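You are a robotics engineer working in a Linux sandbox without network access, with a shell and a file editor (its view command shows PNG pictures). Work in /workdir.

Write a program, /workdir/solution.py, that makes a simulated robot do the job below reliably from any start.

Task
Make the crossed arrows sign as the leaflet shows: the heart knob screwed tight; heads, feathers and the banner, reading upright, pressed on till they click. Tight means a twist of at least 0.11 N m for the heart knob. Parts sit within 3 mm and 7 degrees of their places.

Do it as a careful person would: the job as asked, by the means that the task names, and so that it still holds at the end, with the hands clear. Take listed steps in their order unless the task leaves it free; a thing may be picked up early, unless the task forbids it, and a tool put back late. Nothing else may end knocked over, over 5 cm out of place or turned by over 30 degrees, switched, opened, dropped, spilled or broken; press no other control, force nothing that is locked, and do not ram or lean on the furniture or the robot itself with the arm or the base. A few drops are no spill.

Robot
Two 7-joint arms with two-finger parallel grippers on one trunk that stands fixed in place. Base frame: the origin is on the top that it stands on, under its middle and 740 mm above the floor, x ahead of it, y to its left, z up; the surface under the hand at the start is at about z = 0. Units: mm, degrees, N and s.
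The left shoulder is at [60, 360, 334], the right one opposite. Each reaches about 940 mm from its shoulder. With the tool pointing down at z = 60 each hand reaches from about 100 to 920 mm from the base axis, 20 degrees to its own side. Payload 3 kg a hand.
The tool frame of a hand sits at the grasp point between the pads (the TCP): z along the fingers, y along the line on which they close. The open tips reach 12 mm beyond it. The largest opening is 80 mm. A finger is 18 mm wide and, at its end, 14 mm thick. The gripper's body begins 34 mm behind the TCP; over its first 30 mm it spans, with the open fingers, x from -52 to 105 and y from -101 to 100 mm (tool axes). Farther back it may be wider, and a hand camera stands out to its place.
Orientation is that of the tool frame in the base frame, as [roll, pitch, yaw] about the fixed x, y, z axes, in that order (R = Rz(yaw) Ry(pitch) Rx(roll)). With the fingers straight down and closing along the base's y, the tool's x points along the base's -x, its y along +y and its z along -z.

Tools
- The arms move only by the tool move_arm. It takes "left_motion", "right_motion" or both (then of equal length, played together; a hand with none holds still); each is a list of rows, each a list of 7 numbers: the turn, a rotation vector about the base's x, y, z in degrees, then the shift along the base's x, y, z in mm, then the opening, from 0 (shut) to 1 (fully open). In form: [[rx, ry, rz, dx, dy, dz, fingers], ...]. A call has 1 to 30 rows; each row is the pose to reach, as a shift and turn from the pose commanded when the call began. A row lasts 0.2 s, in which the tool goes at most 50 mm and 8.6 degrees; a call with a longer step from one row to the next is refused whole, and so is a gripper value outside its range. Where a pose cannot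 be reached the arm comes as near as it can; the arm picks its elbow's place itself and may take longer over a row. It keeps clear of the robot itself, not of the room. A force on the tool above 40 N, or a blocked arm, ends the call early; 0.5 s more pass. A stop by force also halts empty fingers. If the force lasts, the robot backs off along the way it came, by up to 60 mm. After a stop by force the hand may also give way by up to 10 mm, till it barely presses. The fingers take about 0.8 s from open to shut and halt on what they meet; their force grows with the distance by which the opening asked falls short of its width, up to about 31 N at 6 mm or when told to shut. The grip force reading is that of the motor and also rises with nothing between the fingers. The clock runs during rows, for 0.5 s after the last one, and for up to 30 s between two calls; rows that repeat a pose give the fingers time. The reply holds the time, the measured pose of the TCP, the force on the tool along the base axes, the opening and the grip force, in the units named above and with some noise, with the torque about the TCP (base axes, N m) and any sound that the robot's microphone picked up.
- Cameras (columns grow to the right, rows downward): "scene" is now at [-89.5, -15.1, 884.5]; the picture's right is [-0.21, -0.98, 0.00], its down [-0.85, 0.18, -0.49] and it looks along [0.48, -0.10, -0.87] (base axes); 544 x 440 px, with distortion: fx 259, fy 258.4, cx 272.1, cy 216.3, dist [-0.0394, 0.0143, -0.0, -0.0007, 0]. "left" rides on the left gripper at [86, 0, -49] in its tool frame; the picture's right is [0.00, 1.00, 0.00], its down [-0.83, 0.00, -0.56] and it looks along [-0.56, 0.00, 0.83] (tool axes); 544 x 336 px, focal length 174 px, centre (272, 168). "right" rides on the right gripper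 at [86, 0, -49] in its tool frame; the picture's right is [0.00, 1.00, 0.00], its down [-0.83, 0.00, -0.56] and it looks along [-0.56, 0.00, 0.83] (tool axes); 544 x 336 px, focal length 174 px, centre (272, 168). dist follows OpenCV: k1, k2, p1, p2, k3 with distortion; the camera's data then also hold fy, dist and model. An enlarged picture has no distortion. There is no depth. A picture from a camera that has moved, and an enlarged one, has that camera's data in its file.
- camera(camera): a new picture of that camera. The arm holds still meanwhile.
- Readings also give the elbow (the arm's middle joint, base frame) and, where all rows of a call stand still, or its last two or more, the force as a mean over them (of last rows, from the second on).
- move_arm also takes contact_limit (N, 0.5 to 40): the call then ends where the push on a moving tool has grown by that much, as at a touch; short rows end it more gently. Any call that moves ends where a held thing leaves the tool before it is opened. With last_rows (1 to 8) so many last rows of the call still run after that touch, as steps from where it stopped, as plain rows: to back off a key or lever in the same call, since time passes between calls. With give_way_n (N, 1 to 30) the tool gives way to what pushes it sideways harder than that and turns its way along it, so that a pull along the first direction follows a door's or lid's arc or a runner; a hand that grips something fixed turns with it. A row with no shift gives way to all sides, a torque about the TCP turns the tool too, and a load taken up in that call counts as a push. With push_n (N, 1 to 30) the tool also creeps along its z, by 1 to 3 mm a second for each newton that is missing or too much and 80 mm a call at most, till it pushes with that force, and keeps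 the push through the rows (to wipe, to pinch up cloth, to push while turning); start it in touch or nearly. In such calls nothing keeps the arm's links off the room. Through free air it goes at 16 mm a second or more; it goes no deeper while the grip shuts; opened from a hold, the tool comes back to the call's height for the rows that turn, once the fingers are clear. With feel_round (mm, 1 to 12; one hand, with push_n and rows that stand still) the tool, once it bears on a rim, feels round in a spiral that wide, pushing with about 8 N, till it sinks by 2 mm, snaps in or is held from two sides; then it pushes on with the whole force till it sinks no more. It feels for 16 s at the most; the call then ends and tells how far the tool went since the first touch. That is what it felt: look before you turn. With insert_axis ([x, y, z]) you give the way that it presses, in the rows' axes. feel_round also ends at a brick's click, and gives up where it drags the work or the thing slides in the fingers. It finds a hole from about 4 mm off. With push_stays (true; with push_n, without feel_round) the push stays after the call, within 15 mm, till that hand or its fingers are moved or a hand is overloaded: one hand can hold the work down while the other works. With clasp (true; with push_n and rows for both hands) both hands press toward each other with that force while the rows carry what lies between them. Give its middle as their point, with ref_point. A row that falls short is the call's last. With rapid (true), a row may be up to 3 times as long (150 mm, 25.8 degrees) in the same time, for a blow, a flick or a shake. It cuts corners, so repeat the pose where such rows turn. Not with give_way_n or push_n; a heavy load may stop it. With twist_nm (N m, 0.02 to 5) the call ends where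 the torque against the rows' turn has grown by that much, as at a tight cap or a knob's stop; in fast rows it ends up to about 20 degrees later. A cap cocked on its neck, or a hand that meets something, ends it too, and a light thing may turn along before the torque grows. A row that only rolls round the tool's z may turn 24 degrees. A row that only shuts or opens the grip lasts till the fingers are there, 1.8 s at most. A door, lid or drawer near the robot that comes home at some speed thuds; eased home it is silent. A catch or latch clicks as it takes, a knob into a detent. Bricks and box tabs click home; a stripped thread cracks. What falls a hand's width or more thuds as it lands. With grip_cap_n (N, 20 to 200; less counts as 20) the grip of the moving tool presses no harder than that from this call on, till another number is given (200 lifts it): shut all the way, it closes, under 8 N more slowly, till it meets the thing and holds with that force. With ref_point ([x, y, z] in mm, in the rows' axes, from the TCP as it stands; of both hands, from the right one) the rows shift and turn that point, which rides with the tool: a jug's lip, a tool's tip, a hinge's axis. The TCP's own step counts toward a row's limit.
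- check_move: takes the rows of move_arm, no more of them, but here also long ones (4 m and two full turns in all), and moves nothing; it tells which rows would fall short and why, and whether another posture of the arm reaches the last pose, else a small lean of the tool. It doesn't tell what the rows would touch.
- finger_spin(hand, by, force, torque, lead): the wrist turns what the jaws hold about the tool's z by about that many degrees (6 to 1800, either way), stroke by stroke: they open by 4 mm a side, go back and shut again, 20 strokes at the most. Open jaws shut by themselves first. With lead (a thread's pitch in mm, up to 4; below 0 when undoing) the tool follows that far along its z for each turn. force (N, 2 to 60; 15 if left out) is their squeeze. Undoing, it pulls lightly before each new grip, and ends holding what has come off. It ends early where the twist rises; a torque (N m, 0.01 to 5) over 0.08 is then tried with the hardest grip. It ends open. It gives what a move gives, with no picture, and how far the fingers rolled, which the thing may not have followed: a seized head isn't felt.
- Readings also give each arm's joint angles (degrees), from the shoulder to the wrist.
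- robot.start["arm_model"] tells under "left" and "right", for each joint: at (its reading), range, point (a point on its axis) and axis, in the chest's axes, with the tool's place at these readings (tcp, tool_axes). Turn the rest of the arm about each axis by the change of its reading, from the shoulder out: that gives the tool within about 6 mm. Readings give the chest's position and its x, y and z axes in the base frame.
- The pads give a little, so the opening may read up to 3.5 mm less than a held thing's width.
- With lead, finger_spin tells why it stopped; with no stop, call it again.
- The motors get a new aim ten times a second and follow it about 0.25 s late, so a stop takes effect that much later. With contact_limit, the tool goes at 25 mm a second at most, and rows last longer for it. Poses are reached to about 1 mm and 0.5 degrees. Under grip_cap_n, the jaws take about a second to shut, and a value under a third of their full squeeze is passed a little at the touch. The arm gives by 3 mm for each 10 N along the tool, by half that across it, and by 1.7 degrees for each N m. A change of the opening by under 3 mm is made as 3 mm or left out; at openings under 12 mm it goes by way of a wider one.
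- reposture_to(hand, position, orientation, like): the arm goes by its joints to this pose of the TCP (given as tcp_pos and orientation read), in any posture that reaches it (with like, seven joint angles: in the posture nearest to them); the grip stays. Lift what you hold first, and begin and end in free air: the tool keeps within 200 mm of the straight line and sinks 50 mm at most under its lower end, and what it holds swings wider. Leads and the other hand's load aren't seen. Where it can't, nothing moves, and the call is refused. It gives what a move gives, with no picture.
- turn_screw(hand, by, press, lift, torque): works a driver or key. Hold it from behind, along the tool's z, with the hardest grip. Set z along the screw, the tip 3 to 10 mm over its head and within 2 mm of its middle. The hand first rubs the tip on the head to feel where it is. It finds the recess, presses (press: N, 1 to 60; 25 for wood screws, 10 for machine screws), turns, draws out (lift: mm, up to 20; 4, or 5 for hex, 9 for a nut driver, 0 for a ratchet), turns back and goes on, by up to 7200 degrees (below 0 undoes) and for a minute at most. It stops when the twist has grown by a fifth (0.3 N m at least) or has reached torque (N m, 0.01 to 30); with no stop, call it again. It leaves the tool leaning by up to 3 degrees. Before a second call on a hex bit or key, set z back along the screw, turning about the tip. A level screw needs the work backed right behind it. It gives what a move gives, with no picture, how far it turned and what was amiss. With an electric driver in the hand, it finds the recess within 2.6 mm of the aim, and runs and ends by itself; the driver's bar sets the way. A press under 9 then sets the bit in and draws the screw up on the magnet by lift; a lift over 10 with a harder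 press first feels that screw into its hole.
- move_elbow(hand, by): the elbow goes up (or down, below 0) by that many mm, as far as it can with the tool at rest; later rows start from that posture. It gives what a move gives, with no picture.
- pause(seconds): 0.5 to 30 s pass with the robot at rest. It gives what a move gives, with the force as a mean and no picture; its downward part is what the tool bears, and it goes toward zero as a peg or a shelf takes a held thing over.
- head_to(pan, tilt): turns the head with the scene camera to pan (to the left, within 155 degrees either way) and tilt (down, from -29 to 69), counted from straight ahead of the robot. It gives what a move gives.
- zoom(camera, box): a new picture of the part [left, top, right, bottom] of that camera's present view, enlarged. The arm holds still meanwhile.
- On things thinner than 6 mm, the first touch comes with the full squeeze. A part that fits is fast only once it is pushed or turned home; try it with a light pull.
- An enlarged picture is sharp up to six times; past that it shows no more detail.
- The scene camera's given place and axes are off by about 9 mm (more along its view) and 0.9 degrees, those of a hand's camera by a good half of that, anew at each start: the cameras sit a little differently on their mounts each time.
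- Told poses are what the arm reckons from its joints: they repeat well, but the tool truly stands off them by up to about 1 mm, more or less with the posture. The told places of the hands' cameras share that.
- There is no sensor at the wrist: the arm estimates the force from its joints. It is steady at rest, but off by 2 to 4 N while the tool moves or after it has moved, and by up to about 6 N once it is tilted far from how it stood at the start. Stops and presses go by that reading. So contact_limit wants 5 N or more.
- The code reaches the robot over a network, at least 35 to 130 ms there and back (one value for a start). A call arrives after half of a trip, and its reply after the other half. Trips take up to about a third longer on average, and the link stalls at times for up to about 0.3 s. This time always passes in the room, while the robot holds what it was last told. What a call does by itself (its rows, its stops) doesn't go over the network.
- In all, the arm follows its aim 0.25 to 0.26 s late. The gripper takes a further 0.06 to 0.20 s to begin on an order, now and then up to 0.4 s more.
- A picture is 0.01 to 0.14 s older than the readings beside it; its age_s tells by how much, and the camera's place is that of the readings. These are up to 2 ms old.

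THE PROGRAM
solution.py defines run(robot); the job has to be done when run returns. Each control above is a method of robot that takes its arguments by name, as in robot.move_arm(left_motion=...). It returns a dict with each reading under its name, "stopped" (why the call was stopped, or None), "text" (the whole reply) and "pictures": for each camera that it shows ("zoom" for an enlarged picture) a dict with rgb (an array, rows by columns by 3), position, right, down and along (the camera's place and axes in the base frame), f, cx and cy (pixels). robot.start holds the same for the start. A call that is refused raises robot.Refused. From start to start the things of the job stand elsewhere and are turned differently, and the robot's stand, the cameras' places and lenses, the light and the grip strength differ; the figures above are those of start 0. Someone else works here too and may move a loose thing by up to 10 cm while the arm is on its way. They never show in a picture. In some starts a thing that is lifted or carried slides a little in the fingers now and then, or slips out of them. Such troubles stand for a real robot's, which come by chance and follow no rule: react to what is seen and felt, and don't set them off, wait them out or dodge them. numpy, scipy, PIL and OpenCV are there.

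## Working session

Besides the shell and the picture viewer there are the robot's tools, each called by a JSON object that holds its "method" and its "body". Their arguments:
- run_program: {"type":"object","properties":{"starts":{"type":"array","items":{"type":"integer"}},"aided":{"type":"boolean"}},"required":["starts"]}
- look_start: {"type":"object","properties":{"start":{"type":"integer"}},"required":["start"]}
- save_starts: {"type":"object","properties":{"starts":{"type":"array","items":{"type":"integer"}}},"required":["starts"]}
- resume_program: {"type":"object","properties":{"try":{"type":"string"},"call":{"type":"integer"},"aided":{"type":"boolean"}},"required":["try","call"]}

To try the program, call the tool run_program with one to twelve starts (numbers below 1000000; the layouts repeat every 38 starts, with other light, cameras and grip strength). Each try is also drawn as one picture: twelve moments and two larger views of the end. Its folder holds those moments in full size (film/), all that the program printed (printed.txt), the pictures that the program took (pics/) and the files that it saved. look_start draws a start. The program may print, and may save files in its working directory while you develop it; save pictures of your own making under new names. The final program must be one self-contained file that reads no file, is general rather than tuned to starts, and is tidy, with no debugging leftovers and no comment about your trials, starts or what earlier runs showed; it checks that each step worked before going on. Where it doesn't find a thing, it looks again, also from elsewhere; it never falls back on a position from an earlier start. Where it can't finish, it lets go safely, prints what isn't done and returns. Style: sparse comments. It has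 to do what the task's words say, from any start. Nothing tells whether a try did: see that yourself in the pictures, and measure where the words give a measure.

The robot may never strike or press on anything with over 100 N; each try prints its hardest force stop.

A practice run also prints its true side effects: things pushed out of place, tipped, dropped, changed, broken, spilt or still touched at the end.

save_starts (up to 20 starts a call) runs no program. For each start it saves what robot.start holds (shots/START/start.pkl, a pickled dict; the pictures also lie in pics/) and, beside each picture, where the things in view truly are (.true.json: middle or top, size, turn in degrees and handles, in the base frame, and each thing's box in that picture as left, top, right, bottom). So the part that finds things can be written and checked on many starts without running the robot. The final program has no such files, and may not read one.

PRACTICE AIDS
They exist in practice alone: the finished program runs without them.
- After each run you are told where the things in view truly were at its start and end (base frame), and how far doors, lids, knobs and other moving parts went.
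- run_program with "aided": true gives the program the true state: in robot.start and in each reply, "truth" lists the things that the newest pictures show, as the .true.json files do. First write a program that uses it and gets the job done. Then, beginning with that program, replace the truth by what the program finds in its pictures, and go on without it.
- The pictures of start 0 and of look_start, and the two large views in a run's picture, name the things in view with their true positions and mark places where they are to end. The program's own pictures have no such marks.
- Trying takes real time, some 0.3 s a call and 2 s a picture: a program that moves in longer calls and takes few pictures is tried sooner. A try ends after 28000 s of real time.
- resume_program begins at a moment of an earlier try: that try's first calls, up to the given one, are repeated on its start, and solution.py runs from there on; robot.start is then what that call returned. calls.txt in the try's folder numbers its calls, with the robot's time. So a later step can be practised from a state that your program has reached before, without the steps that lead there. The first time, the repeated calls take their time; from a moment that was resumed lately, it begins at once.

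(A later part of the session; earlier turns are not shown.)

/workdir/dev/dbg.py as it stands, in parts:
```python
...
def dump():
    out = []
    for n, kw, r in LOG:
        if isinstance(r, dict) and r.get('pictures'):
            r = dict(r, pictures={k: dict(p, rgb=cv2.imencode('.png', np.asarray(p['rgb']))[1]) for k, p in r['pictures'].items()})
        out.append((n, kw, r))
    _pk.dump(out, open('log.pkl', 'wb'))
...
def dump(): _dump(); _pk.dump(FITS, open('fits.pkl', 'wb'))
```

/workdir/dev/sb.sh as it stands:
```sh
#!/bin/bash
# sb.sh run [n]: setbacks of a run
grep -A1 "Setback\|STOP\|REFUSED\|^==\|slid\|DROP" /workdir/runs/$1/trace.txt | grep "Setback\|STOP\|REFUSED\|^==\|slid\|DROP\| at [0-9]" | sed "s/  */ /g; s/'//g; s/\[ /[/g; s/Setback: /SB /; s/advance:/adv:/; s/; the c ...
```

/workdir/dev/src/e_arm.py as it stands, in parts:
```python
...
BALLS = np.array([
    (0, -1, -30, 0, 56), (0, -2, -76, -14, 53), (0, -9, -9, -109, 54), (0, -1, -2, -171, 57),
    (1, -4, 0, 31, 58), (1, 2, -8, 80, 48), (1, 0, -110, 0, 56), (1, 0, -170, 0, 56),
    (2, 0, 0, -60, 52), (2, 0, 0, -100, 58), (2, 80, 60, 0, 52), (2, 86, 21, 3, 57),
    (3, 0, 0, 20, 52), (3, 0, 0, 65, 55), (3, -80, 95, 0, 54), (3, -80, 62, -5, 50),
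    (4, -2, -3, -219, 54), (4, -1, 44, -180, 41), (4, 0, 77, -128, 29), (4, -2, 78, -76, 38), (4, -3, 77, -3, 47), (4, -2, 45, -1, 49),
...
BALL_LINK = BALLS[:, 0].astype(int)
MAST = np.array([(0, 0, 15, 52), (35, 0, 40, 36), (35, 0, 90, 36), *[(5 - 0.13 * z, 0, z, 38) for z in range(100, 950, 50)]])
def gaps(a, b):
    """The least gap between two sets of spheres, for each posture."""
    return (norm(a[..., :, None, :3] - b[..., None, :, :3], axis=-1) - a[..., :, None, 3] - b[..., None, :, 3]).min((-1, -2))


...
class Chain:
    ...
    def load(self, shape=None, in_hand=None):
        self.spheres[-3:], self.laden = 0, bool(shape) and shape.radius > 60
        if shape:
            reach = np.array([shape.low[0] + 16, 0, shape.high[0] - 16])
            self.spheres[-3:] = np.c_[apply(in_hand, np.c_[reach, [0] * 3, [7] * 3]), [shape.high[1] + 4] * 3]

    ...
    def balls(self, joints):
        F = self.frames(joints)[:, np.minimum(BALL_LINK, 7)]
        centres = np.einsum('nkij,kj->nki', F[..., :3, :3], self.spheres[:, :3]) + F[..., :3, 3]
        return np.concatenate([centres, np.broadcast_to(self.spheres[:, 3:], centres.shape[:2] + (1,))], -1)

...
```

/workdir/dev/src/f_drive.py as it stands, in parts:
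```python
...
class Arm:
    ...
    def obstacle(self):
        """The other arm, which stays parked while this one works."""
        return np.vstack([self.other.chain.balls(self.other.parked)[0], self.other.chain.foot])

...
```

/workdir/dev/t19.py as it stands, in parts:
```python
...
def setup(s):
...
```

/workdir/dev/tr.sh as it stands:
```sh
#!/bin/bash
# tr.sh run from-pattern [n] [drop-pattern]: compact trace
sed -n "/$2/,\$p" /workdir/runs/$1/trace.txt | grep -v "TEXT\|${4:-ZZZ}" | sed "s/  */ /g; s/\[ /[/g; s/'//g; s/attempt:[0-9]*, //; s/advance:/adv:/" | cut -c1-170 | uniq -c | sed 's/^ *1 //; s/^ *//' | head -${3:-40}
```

{"method": "run_program", "body": {"starts": [127,165,96]}}

```text
start 127: the program ran to its end; ended at 865 s after 637 calls; force stops 0; side effects: none; picture: runs/039_start127/film.png
truly, at the start (base frame, mm): round sign middle [360.0, 11.0, 21.0], turned 3.0 degrees; white arrow shaft middle [411.0, 220.0, 12.0], turned 11.0 degrees; brown arrow shaft middle [361.0, -223.0, 12.0], turned 151.0 degrees; white arrow head middle [177.0, 34.0, 5.0], turned 169.0 degrees; white arrow feather middle [111.0, 158.0, 5.0], turned -116.0 degrees; brown arrow head middle [179.0, 286.0, 5.0], turned -70.0 degrees; brown arrow feather middle [344.0, -356.0, 5.0], turned 145.0 degrees; heart knob middle [150.0, -103.0, 13.0], turned -51.0 degrees; word banner middle [467.0, -351.0, 5.0], turned -62.0 degrees; leaflet middle [632.0, -15.0, 133.0], turned -90.0 degrees; light switch rocker middle [734.0, -450.0, 453.0], turned to 7.0 degrees (shut -7.0, open 7.0)
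truly, at the end (base frame, mm): round sign middle [360.0, 7.0, 21.0], turned 1.0 degrees; white arrow shaft middle [361.0, 7.0, 29.0], turned 46.0 degrees; brown arrow shaft middle [360.0, 7.0, 29.0], turned 136.0 degrees; white arrow head middle [426.0, 76.0, 37.0], turned 47.0 degrees; white arrow feather middle [111.0, 158.0, 5.0], turned -116.0 degrees; brown arrow head middle [196.0, 366.0, 5.0], turned -36.0 degrees; brown arrow feather middle [344.0, -356.0, 5.0], turned 145.0 degrees; heart knob middle [360.0, 6.0, 45.0], turned 2.0 degrees; word banner middle [467.0, -351.0, 5.0], turned -62.0 degrees; red short wedge block middle [421.0, 433.0, 9.0], turned -3.0 degrees; pink long wedge block middle [428.0, 506.0, 9.0], turned 4.0 degrees; pink slim slant block middle [283.0, 431.0, 9.0], turned 4.0 degrees; red square block middle [283.0, 504.0, 9.0], turned -178.0 degrees; white square block middle [428.0, 577.0, 9.0], turned -176.0 degrees; teal wide slant block middle [283.0, 577.0, 9.0], turned -176.0 degrees
truly, parts that move: light switch rocker turns from -7 (shut) to 7 (open) degrees: 7 at the start, 7 to 7 on the way, 7 at the end
Not done: brown head, white feather, brown feather, banner. setbacks 12 calls 637 cpu 228

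start 165: the program ran to its end; ended at 1095 s after 824 calls; force stops 0; side effects: none; picture: runs/039_start165/film.png
truly, at the start (base frame, mm): round sign middle [360.0, 11.0, 21.0], turned 3.0 degrees; white arrow shaft middle [411.0, 220.0, 12.0], turned 11.0 degrees; brown arrow shaft middle [361.0, -223.0, 12.0], turned 151.0 degrees; white arrow head middle [177.0, 34.0, 5.0], turned 169.0 degrees; white arrow feather middle [111.0, 158.0, 5.0], turned -116.0 degrees; brown arrow head middle [179.0, 286.0, 5.0], turned -70.0 degrees; brown arrow feather middle [344.0, -356.0, 5.0], turned 145.0 degrees; heart knob middle [150.0, -103.0, 13.0], turned -51.0 degrees; word banner middle [467.0, -351.0, 5.0], turned -62.0 degrees; leaflet middle [632.0, -15.0, 133.0], turned -90.0 degrees; light switch rocker middle [734.0, -450.0, 453.0], turned to 7.0 degrees (shut -7.0, open 7.0)
truly, at the end (base frame, mm): round sign middle [361.0, 12.0, 21.0], turned 1.0 degrees; white arrow shaft middle [361.0, 11.0, 29.0], turned 46.0 degrees; brown arrow shaft middle [361.0, 11.0, 29.0], turned 136.0 degrees; white arrow head middle [427.0, 80.0, 37.0], turned 45.0 degrees; white arrow feather middle [301.0, -49.0, 37.0], turned 45.0 degrees; brown arrow head middle [292.0, 78.0, 37.0], turned 136.0 degrees; brown arrow feather middle [421.0, -48.0, 37.0], turned 135.0 degrees; heart knob middle [361.0, 10.0, 45.0], turned 2.0 degrees; word banner middle [362.0, -80.0, 23.0], turned 1.0 degrees; red short wedge block middle [421.0, 433.0, 9.0], turned -3.0 degrees; pink long wedge block middle [428.0, 506.0, 9.0], turned 4.0 degrees; pink slim slant block middle [283.0, 431.0, 9.0], turned 4.0 degrees; red square block middle [283.0,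 504.0, 9.0], turned -178.0 degrees; white square block middle [428.0, 577.0, 9.0], turned -176.0 degrees; teal wide slant block middle [283.0, 577.0, 9.0], turned -176.0 degrees
truly, parts that move: light switch rocker turns from -7 (shut) to 7 (open) degrees: 7 at the start, 7 to 7 on the way, 7 at the end
The sign is finished. setbacks 7 calls 824 cpu 193

start 96: the program ran to its end; ended at 963 s after 720 calls; force stops 0; side effects: none; picture: runs/039_start96/film.png
truly, at the start (base frame, mm): round sign middle [374.0, -434.0, 21.0], turned -87.0 degrees; white arrow shaft middle [179.0, -392.0, 12.0], turned 85.0 degrees; brown arrow shaft middle [317.0, -586.0, 12.0], turned -180.0 degrees; white arrow head middle [180.0, -667.0, 5.0], turned 123.0 degrees; white arrow feather middle [426.0, -149.0, 5.0], turned 33.0 degrees; brown arrow head middle [135.0, -247.0, 5.0], turned -167.0 degrees; brown arrow feather middle [305.0, -694.0, 5.0], turned -135.0 degrees; heart knob middle [480.0, -624.0, 13.0], turned -143.0 degrees; word banner middle [135.0, -762.0, 5.0], turned -77.0 degrees; red short wedge block middle [422.0, 33.0, 9.0], turned -3.0 degrees; leaflet middle [627.0, -393.0, 133.0], turned -90.0 degrees; pink long wedge block middle [428.0, 106.0, 9.0], turned 4.0 degrees; white square block middle [428.0, 177.0, 9.0], turned -176.0 degrees
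truly, at the end (base frame, mm): round sign middle [377.0, -436.0, 21.0], turned -87.0 degrees; white arrow shaft middle [378.0, -436.0, 29.0], turned -43.0 degrees; brown arrow shaft middle [378.0, -436.0, 29.0], turned 48.0 degrees; white arrow head middle [448.0, -501.0, 37.0], turned -43.0 degrees; white arrow feather middle [315.0, -378.0, 37.0], turned -43.0 degrees; brown arrow head middle [442.0, -366.0, 37.0], turned 48.0 degrees; brown arrow feather middle [320.0, -499.0, 37.0], turned 48.0 degrees; heart knob middle [376.0, -436.0, 45.0], turned -84.0 degrees; word banner middle [285.0, -440.0, 23.0], turned -88.0 degrees; quilt frame middle [358.0, 355.0, 18.0], turned -90.0 degrees; pink long wedge block middle [428.0, 531.0, 9.0], turned 177.0 degrees; leaflet middle [632.0, 355.0, 133.0], turned -90.0 degrees; pink slim slant block middle [428.0, 606.0, 9.0], turned 177.0 degrees; red short wedge block middle [276.0, 604.0, 9.0], turned -178.0 degrees
truly, parts that move: light switch rocker turns from -7 (shut) to 7 (open) degrees: 7 at the start, 7 to 7 on the way, 7 at the end
The sign is finished. setbacks 0 calls 720 cpu 133
```

```bash
cd /workdir; dev/tr.sh 039_start127 "== brown head" 42 "fit sign\|saw sign\|held\|off"; echo;  dev/sb.sh 039_start165 30
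```

```text
== brown head call 333
saw brown head [177.2 286.3 0. 0. 0. -70.5] 0.78 1.0 
saw brown head [177.3 286.4 0. 0. 0. -70.5] 0.81 1.0 
fit brown head [-0.1 -0.3 -0.2 0. 0. 0.2] 1.0
REFUSED 351 reposture_to [183. 288. 41.] [17. 9. -4. 172. 33. 45. -1.] it found no way there; nothing moved
REFUSED 352 reposture_to [183. 288. 41.] [25. 9. -12. 172. 35. 46. -2.] it found no way there; nothing moved
REFUSED 353 reposture_to [183. 288. 41.] [10. 9. 2. 172. 32. 44. -0.] it found no way there; nothing moved
REFUSED 354 reposture_to [183. 288. 41.] [34. 9. -19. 172. 37. 46. -4.] it found no way there; nothing moved
REFUSED 355 reposture_to [183. 288. 41.] [2. 9. 10. 172. 30. 44. 1.] it found no way there; nothing moved
REFUSED 356 reposture_to [183. 288. 41.] [42. 10. -26. 171. 39. 47. -5.] it found no way there; nothing moved
REFUSED 357 reposture_to [183. 288. 41.] [-8. 9. 19. 172. 28. 43. 3.] it found no way there; nothing moved
REFUSED 358 reposture_to [183. 288. 41.] [-19. 10. 28. 173. 25. 42. 5.] it found no way there; nothing moved
Setback: the left arm cannot move that way.
at 358 [adv:1992, take:1582, go:849, glide:824, inch:828, follow:845]
REFUSED 371 reposture_to [183. 282. 45.] [-26. 9. 36. 173. 24. 42. 7.] it found no way there; nothing moved
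Setback: the left arm cannot move that way.
at 371 [adv:1992, take:1576, go:849, glide:824, inch:828, follow:845]
fit brown head [0. 0.5 -0.3 0. 0. -0. ] 1.0
REFUSED 386 reposture_to [183. 288. 41.] [-35. 11. 41. 173. 18. 41. 9.] it found no way there; nothing moved
Setback: the left arm cannot move that way.
at 386 [adv:1992, take:1582, go:849, glide:824, inch:828, follow:845]
saw brown head [177.7 286.5 0. 0. 0. -70.2] 0.82 1.0 
slid False brown head [192.9 312.8 0. 0. 0. -70.2] [-0.4 -1.8 -1.5]
saw brown head [189.1 307.6 0. 0. 0. -56.3] 0.8 1.0 
mount right [-0.3 1.6 8.3 -0.4 -0.1 -0. ] 0.74
saw brown head [189.8 307.9 0. 0. 0. -56.8] 0.93 1.0 
slid False brown head [190. 338.3 0. 0. 0. -56.8] [0.6 -0.4 0.4]
saw brown head [191.4 324.6 0. 0. 0. -46.5] 0.93 1.0 
saw brown head [191.3 323.4 0. 0. 0. -46.1] 0.79 1.0 
slid False brown head [191.3 353.1 0. 0. 0. -46.1] [0.8 -1.5 -2. ]
saw brown head [194.8 350.3 0. 0. 0. -39.8] 0.77 1.0 
saw brown head [194.7 350.2 0. 0. 0. -39.8] 0.77 1.0 
slid False brown head [195. 364.5 0. 0. 0. -39.8] [0.6 -2.2 -1.1]
saw brown head [195.1 366.6 0. 0. 0. -36.2] 0.79 1.0 
saw brown head [194.9 366.4 0. 0. 0. -36.2] 0.77 1.0 
fit brown head [0. -0.1 -0.2 0. 0. 0.1] 1.0
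REFUSED 510 reposture_to [199. 371. 41.] [9. 10. -28. 172. 39. 47. -6.] it found no way there; nothing moved
REFUSED 511 reposture_to [199. 371. 41.] [1. 9. -21. 172. 37. 47. -4.] it found no way there; nothing moved
REFUSED 512 reposture_to [199. 371. 41.] [-7. 9. -14. 172. 35. 46. -3.] it found no way there; nothing moved
REFUSED 513 reposture_to [199. 371. 41.] [18. 11. -36. 171. 41. 49. -7.] it found no way there; nothing moved
REFUSED 514 reposture_to [199. 371. 41.] [-19. 8. -3. 172. 33. 45. -1.] it found no way there; nothing moved
REFUSED 515 reposture_to [199. 371. 41.] [-27. 8. 4. 172. 31. 44. 0.] it found no way there; nothing moved


== white shaft call 12
== brown shaft call 64
== heart knob call 103
== white head call 288
== brown head call 331
REFUSED 375 repo [183. 288. 41.] [15. 9. -3. 172. 33. 45. -1.] 
REFUSED 376 repo [183. 288. 41.] [22. 9. -9. 172. 34. 45. -2.] 
REFUSED 377 repo [183. 288. 41.] [7. 9. 5. 172. 31. 44. 0.] 
REFUSED 378 repo [183. 288. 41.] [30. 9. -16. 172. 36. 46. -3.] 
REFUSED 379 repo [183. 288. 41.] [-1. 9. 12. 172. 29. 43. 2.] 
REFUSED 380 repo [183. 288. 41.] [40. 10. -24. 171. 38. 47. -5.] 
REFUSED 381 repo [183. 288. 41.] [-10. 9. 20. 172. 27. 43. 3.] 
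REFUSED 382 repo [183. 288. 41.] [47. 11. -31. 171. 40. 48. -6.] 
SB the left arm cannot move that way. at 382 [adv:1992, take:1582, go:849, glide:824, inch:828, follow:845]
REFUSED 395 repo [184. 282. 45.] [-17. 8. 27. 173. 27. 43. 5.] 
REFUSED 396 repo [184. 282. 45.] [-25. 9. 35. 173. 24. 43. 6.] 
REFUSED 397 repo [184. 282. 45.] [-32. 10. 41. 173. 22. 42. 8.] 
SB the left arm cannot move that way. at 397 [adv:1992, take:1576, go:849, glide:824, inch:828, follow:845]
REFUSED 412 repo [217. 275. 73.] [-50. 47. 78. 163. -61. 86. 24.] 
REFUSED 413 repo [217. 275. 73.] [-48. 39. 78. 163. -57. 79. 21.] 
REFUSED 415 repo [203. 283. 61.] [-45. 34. 74. 166. -57. 73. 21.] 
REFUSED 416 repo [203. 283. 61.] [-41. 27. 73. 166. -51. 67. 17.] 
REFUSED 417 repo [203. 283. 61.] [-35. 19. 70. 167. -45. 61. 12.] 
REFUSED 418 repo [203. 283. 61.] [-27. 13. 64. 168. -39. 57. 7.] 
REFUSED 419 repo [203. 283. 61.] [-51. 54. 76. 164. -66. 90. 29.] 
REFUSED 421 repo [188. 291. 50.] [-28. 18. 63. 169. -46. 57. 13.] 
SB the left arm cannot move that way. at 421 [adv:1992, take:1576, go:849, glide:824, inch:828, follow:845]
slid False brown head [194.7 310.1 0. 0. 0. -70.1] [-2.7 -0.2 0. ]
REFUSED 458 repo [194. 310. 41.] [5. 8. -3. 172. 36. 45. -1.] 
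```

```bash
cd /workdir/dev; cat > t69.py <<'E'
from t19 import *
b,T=setup(0); A={a.side:a for a in b.arms}
rows=[]
for d in sorted(glob.glob('/workdir/runs/03[0-9]*')+glob.glob('/workdir/runs/04*')):
    try: L=pickle.load(open(d+'/log.pkl','rb'))
    except Exception: continue
    cur={}; w={}
    for k,(n,kw,r) in enumerate(L):
        if n=='reposture_to' and 'like' in kw:
            h=kw['hand']; ok=not isinstance(r,str)
            rows.append((d[-12:],k,h,ok,np.array(kw['like']),cur[h],np.array(r[h+'_joint angles']) if ok else None,w[h],np.array(kw['position'])))
        if isinstance(r,dict) and 'left_joint angles' in r:
            for h in A: cur[h]=np.array(r[h+'_joint angles']); w[h]=r[h+'_width']
pickle.dump(rows,open('/tmp/repo.pkl','wb')); print(len(rows),sum(not r[3] for r in rows))
E
python3 t69.py; cat > t70.py <<'E'
from t19 import *
b,T=setup(0); A={a.side:a for a in b.arms}; rows=pickle.load(open('/tmp/repo.pkl','rb'))
def parts(h,q):
    c=A[h].chain; other=A[h].obstacle(); balls=c.balls(q); body=balls[:,(BALL_LINK>=2)&(BALL_LINK<9)]
    return np.array([gaps(body,c.foot)-27,gaps(body,other[-6:])-41,gaps(body,MAST)+10,gaps(balls[:,17:-3],balls[:,:8])-27,gaps(balls[:,BALL_LINK>=7],balls[:,14:22]),0.6*(gaps(balls[:,16:22],other[4:8])-135)]).T
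def pair(h,q):
    c=A[h].chain; B=c.balls(q)[0]; X=np.vstack([B[:8],c.foot]); d=norm(B[17:-3,None,:3]-X[None,:,:3],axis=2)-B[17:-3,None,3]-X[None,:,3]
    i,j=np.unravel_index(d.argmin(),d.shape); return (int(i)+17,int(j)),d.min()-27
if __name__=='__main__':
  import collections
  S=collections.defaultdict(lambda:[[],[]])
  for d,k,h,ok,like,cur,got,w,pos in rows:
    if np.abs(like-cur).max()>25: continue
    q=got if ok else like; p,g=pair(h,q[None])
    if g<22: S[p][ok].append(round(g))
  for p,(no,yes) in sorted(S.items()): print(p,BALLS[p[0]].astype(int),'refused',dict(sorted(collections.Counter(no).items())),'\n          ok',dict(sorted(collections.Counter(yes).items())[:9]))
E
python3 t70.py
```

```text
13139 282
(19, 1) [  4  -2  78 -76  38] refused {1: 1} 
          ok {-2: 1, 7: 1, 13: 1, 14: 3, 17: 1, 20: 1}
(19, 5) [  4  -2  78 -76  38] refused {0: 1, 3: 1} 
          ok {-6: 1, -5: 1, -4: 3, -3: 1, -2: 2, 1: 2, 2: 1, 5: 1, 6: 1}
(20, 2) [ 4 -3 77 -3 47] refused {} 
          ok {13: 1, 14: 1, 17: 1}
(22, 1) [ 5  2  1  3 48] refused {20: 1} 
          ok {14: 1, 15: 1, 16: 5, 17: 6, 18: 7, 19: 9, 20: 8, 21: 12, 22: 5}
(23, 5) [ 5 86 38  0 41] refused {} 
          ok {21: 1}
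(24, 1) [  5  87 -14  -1  44] refused {} 
          ok {20: 1}
(24, 5) [  5  87 -14  -1  44] refused {} 
          ok {19: 1}
(27, 9) [  7   0 -79 -50  27] refused {} 
          ok {9: 3, 10: 3, 15: 2, 21: 1, 22: 1}
(27, 10) [  7   0 -79 -50  27] refused {} 
          ok {8: 5, 10: 4, 11: 1, 20: 1, 21: 3, 22: 1}
(29, 9) [  7   2  80 -53  26] refused {-1: 5, 2: 6, 6: 10, 7: 22} 
          ok {3: 2, 4: 3, 5: 5, 6: 5, 7: 4, 8: 4, 12: 6, 13: 7, 14: 1}
(29, 10) [  7   2  80 -53  26] refused {} 
          ok {4: 1, 5: 3, 6: 1, 7: 1, 13: 2, 14: 3, 15: 2, 18: 2, 19: 2}
(30, 10) [  7   2  81 -97  24] refused {} 
          ok {12: 2, 13: 2}
(37, 10) [  7  91   0 -72  24] refused {} 
          ok {-1: 3, 0: 2, 1: 1, 2: 4, 3: 6, 4: 6, 5: 6, 6: 9, 7: 6}
(39, 9) [  7 -33  -2 -58  25] refused {} 
          ok {14: 2, 15: 2}
(39, 10) [  7 -33  -2 -58  25] refused {} 
          ok {13: 1, 14: 3, 15: 1, 20: 2, 21: 2}
(40, 9) [  8   0 -36   1  12] refused {18: 1} 
          ok {}
(42, 9) [ 8  0 36  1 12] refused {} 
          ok {8: 1, 15: 8, 16: 2, 19: 1}
```

```bash
cd /workdir; ls dev/src; wc -l dev/src/*.py; cat dev/mk.sh; cat dev/ed.py; cat dev/src/a_geom.py dev/src/e_arm.py
```

```text
a_geom.py
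b_shapes.py
c_fit.py
d_find.py
e_arm.py
f_drive.py
g_look.py
h_job.py
   109 dev/src/a_geom.py
   121 dev/src/b_shapes.py
   147 dev/src/c_fit.py
   126 dev/src/d_find.py
   172 dev/src/e_arm.py
   369 dev/src/f_drive.py
   292 dev/src/g_look.py
   746 dev/src/h_job.py
  2082 total
#!/bin/bash
# mk.sh tail.py : solution.py = src + debug hooks + tail
cd /workdir; cat dev/src/[a-z]_*.py dev/dbg.py "$1" > solution.py; python3 -m py_compile solution.py
A='dev/src/a_geom.py'; B='dev/src/b_shapes.py'; C='dev/src/c_fit.py'; D='dev/src/d_find.py'; E='dev/src/e_arm.py'; F='dev/src/f_drive.py'; G='dev/src/g_look.py'; H='dev/src/h_job.py'
def sub(path, old, new):
    s=open(path).read()
    assert s.count(old)==1, (s.count(old), path, old[:70])
    open(path,'w').write(s.replace(old,new))
def cut(path, first, upto, new):
    s=open(path).read()
    assert s.count(first)==1, (s.count(first), first)
    a=s.index(first); b=len(s) if upto is None else s.index(upto,a+1)
    open(path,'w').write(s[:a]+new+s[b:])
"""Assembles the crossed arrows sign. Units: mm, degrees, N. Poses are 4x4 matrices in the base frame."""
import itertools
from collections import Counter, namedtuple

import cv2
import numpy as np
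from numpy.linalg import inv, norm
from scipy import ndimage, optimize
from scipy.spatial.transform import Rotation


class Trouble(Exception):
    """A step did not work out."""


Grip = namedtuple('Grip', 'pose width tilt mounts')


# ---------------------------------------------------------------- poses

def frame(x=0.0, y=0.0, z=0.0, yaw=0.0, pitch=0.0, roll=0.0):
    T = np.eye(4)
    T[:3, :3] = Rotation.from_euler('xyz', [roll, pitch, yaw], degrees=True).as_matrix()
    T[:3, 3] = x, y, z
    return T


def tool(x=0.0, y=0.0, z=0.0, yaw=0.0, tilt=0.0):
    """Fingers down, the camera looking toward yaw; a positive tilt turns the camera downward."""
    return frame(x, y, z, yaw, tilt) @ np.diag([-1.0, 1.0, -1.0, 1.0])


def twist(d):
    T = np.eye(4)
    T[:3, :3] = Rotation.from_rotvec(d[3:], degrees=True).as_matrix()
    T[:3, 3] = d[:3]
    return T


def untwist(T):
    return np.r_[T[:3, 3], Rotation.from_matrix(T[:3, :3]).as_rotvec(degrees=True)]


def apply(T, points):
    return np.asarray(points, float) @ T[:3, :3].T + T[:3, 3]


def raised(T, dz):
    return frame(z=dz) @ T


def at_height(T, z):
    return raised(T, z - T[2, 3])


def about(T, axis, angle):
    return frame(*axis[:2], yaw=angle) @ frame(*-axis[:2]) @ T


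def heading(T):
    return np.degrees(np.arctan2(T[1, 0], T[0, 0]))


def flat(T, z=0.0):
    return frame(*T[:2, 3], z, heading(T))


def levelled(T):
    return flat(T, T[2, 3])


def lean(T):
    return np.degrees(np.arccos(np.clip(T[2, 2], -1, 1)))


def wrap(angle):
    return (angle + 180) % 360 - 180


def apart(A, B):
    d = untwist(inv(A) @ B)
    return norm(d[:3]), norm(d[3:])


def first(option):
    return option[0]


def second(option):
    return option[1]


def unit(v):
    return v / np.maximum(norm(v, axis=-1, keepdims=True), 1e-9)


def arc(x, y, r, a0=0, a1=360, n=16):
    a = np.radians(np.linspace(a0, a1, n, endpoint=a1 - a0 < 360))
    return np.c_[x + r * np.cos(a), y + r * np.sin(a)]


def box(x0, x1, y0, y1):
    return np.array([(x0, y0), (x1, y0), (x1, y1), (x0, y1)], float)


def mirrored(half):
    return np.array(list(half) + [(x, -y) for x, y in half[::-1] if y], float)


# ---------------------------------------------------------------- arms

LINKS = [(0, 333, 0), (0, 0, -90), (0, 316, 90), (82.5, 0, 90), (-82.5, 384, -90), (0, 0, 90), (88, 0, 90)]
SENSE = {'right': np.array([1, 1, 1, -1, 1, -1, 1]), 'left': np.array([-1, 1, -1, -1, -1, -1, -1])}
ZERO = {'right': np.array([0, 0, 0, 0, 0, 180, 45]), 'left': np.array([0, 0, 0, 0, 0, 180, -45])}
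# Spheres that cover an arm: link (7 is the tool, 8 its fingers, 9 its load), centre, radius.
BALLS = np.array([
    (0, -1, -30, 0, 56), (0, -2, -76, -14, 53), (0, -9, -9, -109, 54), (0, -1, -2, -171, 57),
    (1, -4, 0, 31, 58), (1, 2, -8, 80, 48), (1, 0, -110, 0, 56), (1, 0, -170, 0, 56),
    (2, 0, 0, -60, 52), (2, 0, 0, -100, 58), (2, 80, 60, 0, 52), (2, 86, 21, 3, 57),
    (3, 0, 0, 20, 52), (3, 0, 0, 65, 55), (3, -80, 95, 0, 54), (3, -80, 62, -5, 50),
    (4, -2, -3, -219, 54), (4, -1, 44, -180, 41), (4, 0, 77, -128, 29), (4, -2, 78, -76, 38), (4, -3, 77, -3, 47), (4, -2, 45, -1, 49),
    (5, 2, 1, 3, 48), (5, 86, 38, 0, 41), (5, 87, -14, -1, 44), (6, 3, -1, 75, 47), (6, 35, 33, 83, 20),
    (7, 0, -79, -50, 27), (7, 2, -76, -101, 26), (7, 2, 80, -53, 26), (7, 2, 81, -97, 24),
    *[(7, 0, y, z, 22) for y in (-42, 0, 42) for z in (-56, -95)],
    (7, 91, 0, -72, 24), (7, 55, 0, -85, 18), (7, -33, -2, -58, 25),
    *[(8, 0, y, z, 12) for y in (-36, 36) for z in (1, -22)], *[(9, 0, 0, 0, 0)] * 3], float)
BALL_LINK = BALLS[:, 0].astype(int)
MAST = np.array([(0, 0, 15, 52), (35, 0, 40, 36), (35, 0, 90, 36), *[(5 - 0.13 * z, 0, z, 38) for z in range(100, 950, 50)]])


def gaps(a, b):
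    """The least gap between two sets of spheres, for each posture."""
    return (norm(a[..., :, None, :3] - b[..., None, :, :3], axis=-1) - a[..., :, None, 3] - b[..., None, :, 3]).min((-1, -2))


class Room:
    """The bare table, the walls, and the foot of the leaflets that lean toward the one ahead. Unseen, they count as near."""
    CELL, LEFT = 4.0, 620
    GRID = lattice((-40, -1000), (800, 640), CELL)

    def __init__(self):
        self.table = np.zeros(self.GRID.shape[:2], bool)
        self.wall, self.foot = 670.0, np.full(self.GRID.shape[1], 450.0)

    def cells(self, x, y):
        return tuple(np.round((value - origin) / self.CELL).astype(int).clip(0, size - 1)
                     for value, origin, size in zip((x, y), self.GRID[0, 0], self.table.shape))

    def bare(self, points):
        return self.table[self.cells(points[..., 0], points[..., 1])]

    def survey(self, views, doubt=30):
        self.table = sample(views, self.GRID)[0][..., TABLE] > 0.5
        far = (ndimage.binary_opening(self.table, np.ones((4, 4))) * self.GRID[..., 0]).max(0)
        if (far > 400).any():
            wall = np.percentile(far[far > 400], 85)
            far = ndimage.median_filter(np.where(far > 400, far, wall), 13)
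            self.wall, self.foot = wall - doubt - 10, ndimage.minimum_filter(far, int(2 * doubt / self.CELL)) - doubt

    def update(self, view):
        """Takes in a calibrated picture: the foot gives way as far as bare table is seen, also beyond a narrow part."""
        found, seen = sample([view], self.GRID, 0.5)
        self.table[seen] = found[seen, TABLE] > 0.5
        beyond, bare = self.GRID[..., 0] > self.foot, seen & self.table
        bare |= ndimage.binary_closing(ndimage.binary_opening(bare, np.ones((2, 6))), np.ones((10, 1)))
        self.foot += self.CELL * (np.cumprod(~beyond | bare, 0) * beyond).sum(0)
        self.foot = ndimage.grey_closing(self.foot, 25)
        self.wall = max(self.wall, ndimage.minimum_filter(self.foot, 25).max() - 35)

    def vacate(self, points):
        """Notes that no leaflet stands at these points."""
        np.maximum.at(self.foot, self.cells(*points.T[:2])[1], points[:, 0])

    def clearance(self, balls):
        x, y, z, r = np.moveaxis(balls, -1, 0)
        gap = np.minimum(self.wall - x, self.LEFT - y)
        for side in (0, -10, 10, -20, 20, -35, 35, -55, 55):
            ramp = np.maximum(0.89 * (self.foot[self.cells(x, y + side)[1]] - x) + 0.45 * z, z - 275)
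            gap = np.minimum(gap, np.hypot(np.maximum(ramp, 0), side) if side else ramp)
        return (gap - r).min(-1)


class Chain:
    """Kinematics and clearances of one arm."""

    def __init__(self, side, start, room):
        model, chest = start['arm_model'][side], np.array(start['chest position'], float)
        self.side, self.room = side, room
        self.shoulder = np.array(model['point'][0]) + chest
        self.low, self.high = np.array(model['range'], float).T
        self.flange = np.eye(4)
        tcp = np.eye(4)
        tcp[:3, :3], tcp[:3, 3] = np.transpose(model['tool_axes']), np.array(model['tcp']) + chest
        self.flange = inv(self.frames(model['at'])[0, 6]) @ tcp
        foot = [(0, 1, 0, 71), (6, 7, 59, 67), (5, 6, 122, 69), (-78, 0, 46, 69), (-50, 56, 0, 43), (-52, -50, -2, 38)]
        self.foot = np.array(foot) + (*self.shoulder[:2], 0, 0)
        self.spheres, self.laden = BALLS[:, 1:].copy(), False

    def load(self, shape=None, in_hand=None):
        self.spheres[-3:], self.laden = 0, bool(shape) and shape.radius > 60
        if shape:
            reach = np.array([shape.low[0] + 16, 0, shape.high[0] - 16])
            self.spheres[-3:] = np.c_[apply(in_hand, np.c_[reach, [0] * 3, [7] * 3]), [shape.high[1] + 4] * 3]

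    def frames(self, joints):
        q = np.radians(np.atleast_2d(joints) * SENSE[self.side] + ZERO[self.side])
        T, out = frame(*self.shoulder[:2], self.shoulder[2] - LINKS[0][1]), []
        for angle, (a, d, alpha) in zip(q.T, LINKS):
            turn = np.tile(frame(z=d), (len(q), 1, 1))
            turn[:, 0, 0] = turn[:, 1, 1] = np.cos(angle)
            turn[:, 1, 0], turn[:, 0, 1] = np.sin(angle), -np.sin(angle)
            T = T @ frame(a, roll=alpha) @ turn
            out.append(T)
        return np.stack(out + [T @ self.flange], 1)

    def solve(self, T, step=9.0):
        """All postures for a tool pose, about step degrees apart."""
        x7, y7, z7, p7 = (T @ inv(self.flange))[:3].T
        outward = p7 - self.shoulder
        q7 = np.radians(wrap(np.degrees(np.arctan2(-outward @ y7, outward @ x7)) + np.arange(0, 360, step / 12)))
        x6 = np.outer(np.cos(q7), x7) - np.outer(np.sin(q7), y7)
        z6 = np.outer(np.sin(q7), x7) + np.outer(np.cos(q7), y7)
        reach = p7 - 88 * x6 - self.shoulder
        L, v = norm(reach, axis=1), unit(reach)
        a, b, da, db = np.hypot(316, 82.5), np.hypot(384, 82.5), np.arctan2(82.5, 316), np.arctan2(82.5, 384)
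        found = []
        with np.errstate(invalid='ignore', divide='ignore'):
            q4 = np.arccos((a * a + b * b - L * L) / (2 * a * b)) - np.pi - da - db
            g = np.arccos((b * b + L * L - a * a) / (2 * b * L)) + db
            vx, vz = (v * x6).sum(1), v @ z7
            for wrist in (1, -1):
                t = np.arctan2(vx, vz) + wrist * np.arccos(np.cos(g) / np.hypot(vx, vz))
                z5 = np.cos(t)[:, None] * z7 + np.sin(t)[:, None] * x6
                x4 = unit(z5 * np.cos(g)[:, None] - v)
                q5 = np.arctan2((z6 * x4).sum(1), (z6 * np.cross(x4, z5)).sum(1))
                x3 = x4 * np.cos(q4)[:, None] - z5 * np.sin(q4)[:, None]
                z3 = x4 * np.sin(q4)[:, None] + z5 * np.cos(q4)[:, None]
                for shoulder in (1, -1):
                    q1 = np.arctan2(shoulder * z3[:, 1], shoulder * z3[:, 0])
                    q2 = shoulder * np.arccos(z3[:, 2].clip(-1, 1))
                    z2 = np.c_[-np.sin(q1), np.cos(q1), 0 * q1]
                    q3 = np.arctan2((x3 * z2).sum(1), (x3 * np.cross(z2, z3)).sum(1))
                    found.append(np.c_[q1, q2, q3, q4, q5, (np.pi - t + 0.5) % (2 * np.pi) - 0.5, q7])
        q = (np.degrees(np.vstack(found)) - ZERO[self.side]) * SENSE[self.side]
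        q = q[((q > self.low + 1) & (q < self.high - 1)).all(1)]
        along = np.cumsum(np.abs(np.diff(q, axis=0, prepend=q[:1])).max(1).clip(0, step))
        return q[np.unique(along // step, return_index=True)[1]]

    def balls(self, joints):
        F = self.frames(joints)[:, np.minimum(BALL_LINK, 7)]
        centres = np.einsum('nkij,kj->nki', F[..., :3, :3], self.spheres[:, :3]) + F[..., :3, 3]
        return np.concatenate([centres, np.broadcast_to(self.spheres[:, 3:], centres.shape[:2] + (1,))], -1)

    def clearances(self, joints, other):
        """Per posture: the gaps to the robot itself and to the room, and the height of the arm above its fingers."""
        balls = self.balls(joints)
        outer, body = balls[:, BALL_LINK >= 2], balls[:, (BALL_LINK >= 2) & (BALL_LINK < 9)]
        outer[:, -3:, 2] = outer[:, -3:, 2].clip(70)
        own = np.min([gaps(body, np.vstack([self.foot, other])) - 27, gaps(body, other[-6:]) - 41, gaps(body, MAST) + 10,
                      gaps(balls[:, 17:-3], balls[:, :8]) - 27, gaps(balls[:, BALL_LINK >= 7], balls[:, 14:22]),
                      gaps(balls[:, -3:], np.vstack([self.foot, MAST])) + 4, 0.6 * (gaps(balls[:, 16:22], other[4:8]) - 135)], 0)
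        height = (balls[..., 2] - balls[..., 3] + 50 * (BALL_LINK >= 8))[:, BALL_LINK >= 2].min(1)
        return own, self.room.clearance(outer), height

    def dexterity(self, joints):
        """The Jacobian's least singular value. Where it is small, the force reading is wild."""
        F = self.frames(joints)
        axes, levers = F[:, :7, :3, 2], F[:, 7:, :3, 3] - F[:, :7, :3, 3]
        return np.linalg.svd(np.dstack([np.cross(axes, levers) / 300, axes]), compute_uv=False)[:, -1]

    def strain(self, joints, other):
        """How awkward each posture is; infinite where it collides."""
        own, room, height = self.clearances(joints, other)
        room = np.minimum(room, height + 4)
        slack = np.minimum(joints - self.low, self.high - joints)
        cost = (np.maximum(0, 1 - slack / 20) ** 2).sum(1) * 3 + ((joints[:, [2, 4]] / 90) ** 2).sum(1) * 0.5
        cost += np.maximum(0, 1 - own / 25) ** 2 * 4 + 0.8 * np.maximum(0, 6 - own) + np.maximum(0, 1 - room / 30) ** 2 * 4
        cost += np.maximum(0, 1 - joints[:, 3] / 50) ** 2 * 10 + np.clip((0.13 - self.dexterity(joints)) / 0.05, 0, 1.3) ** 2 * 5
        return np.where((own > -2) & (room > 8), cost, np.inf)
```

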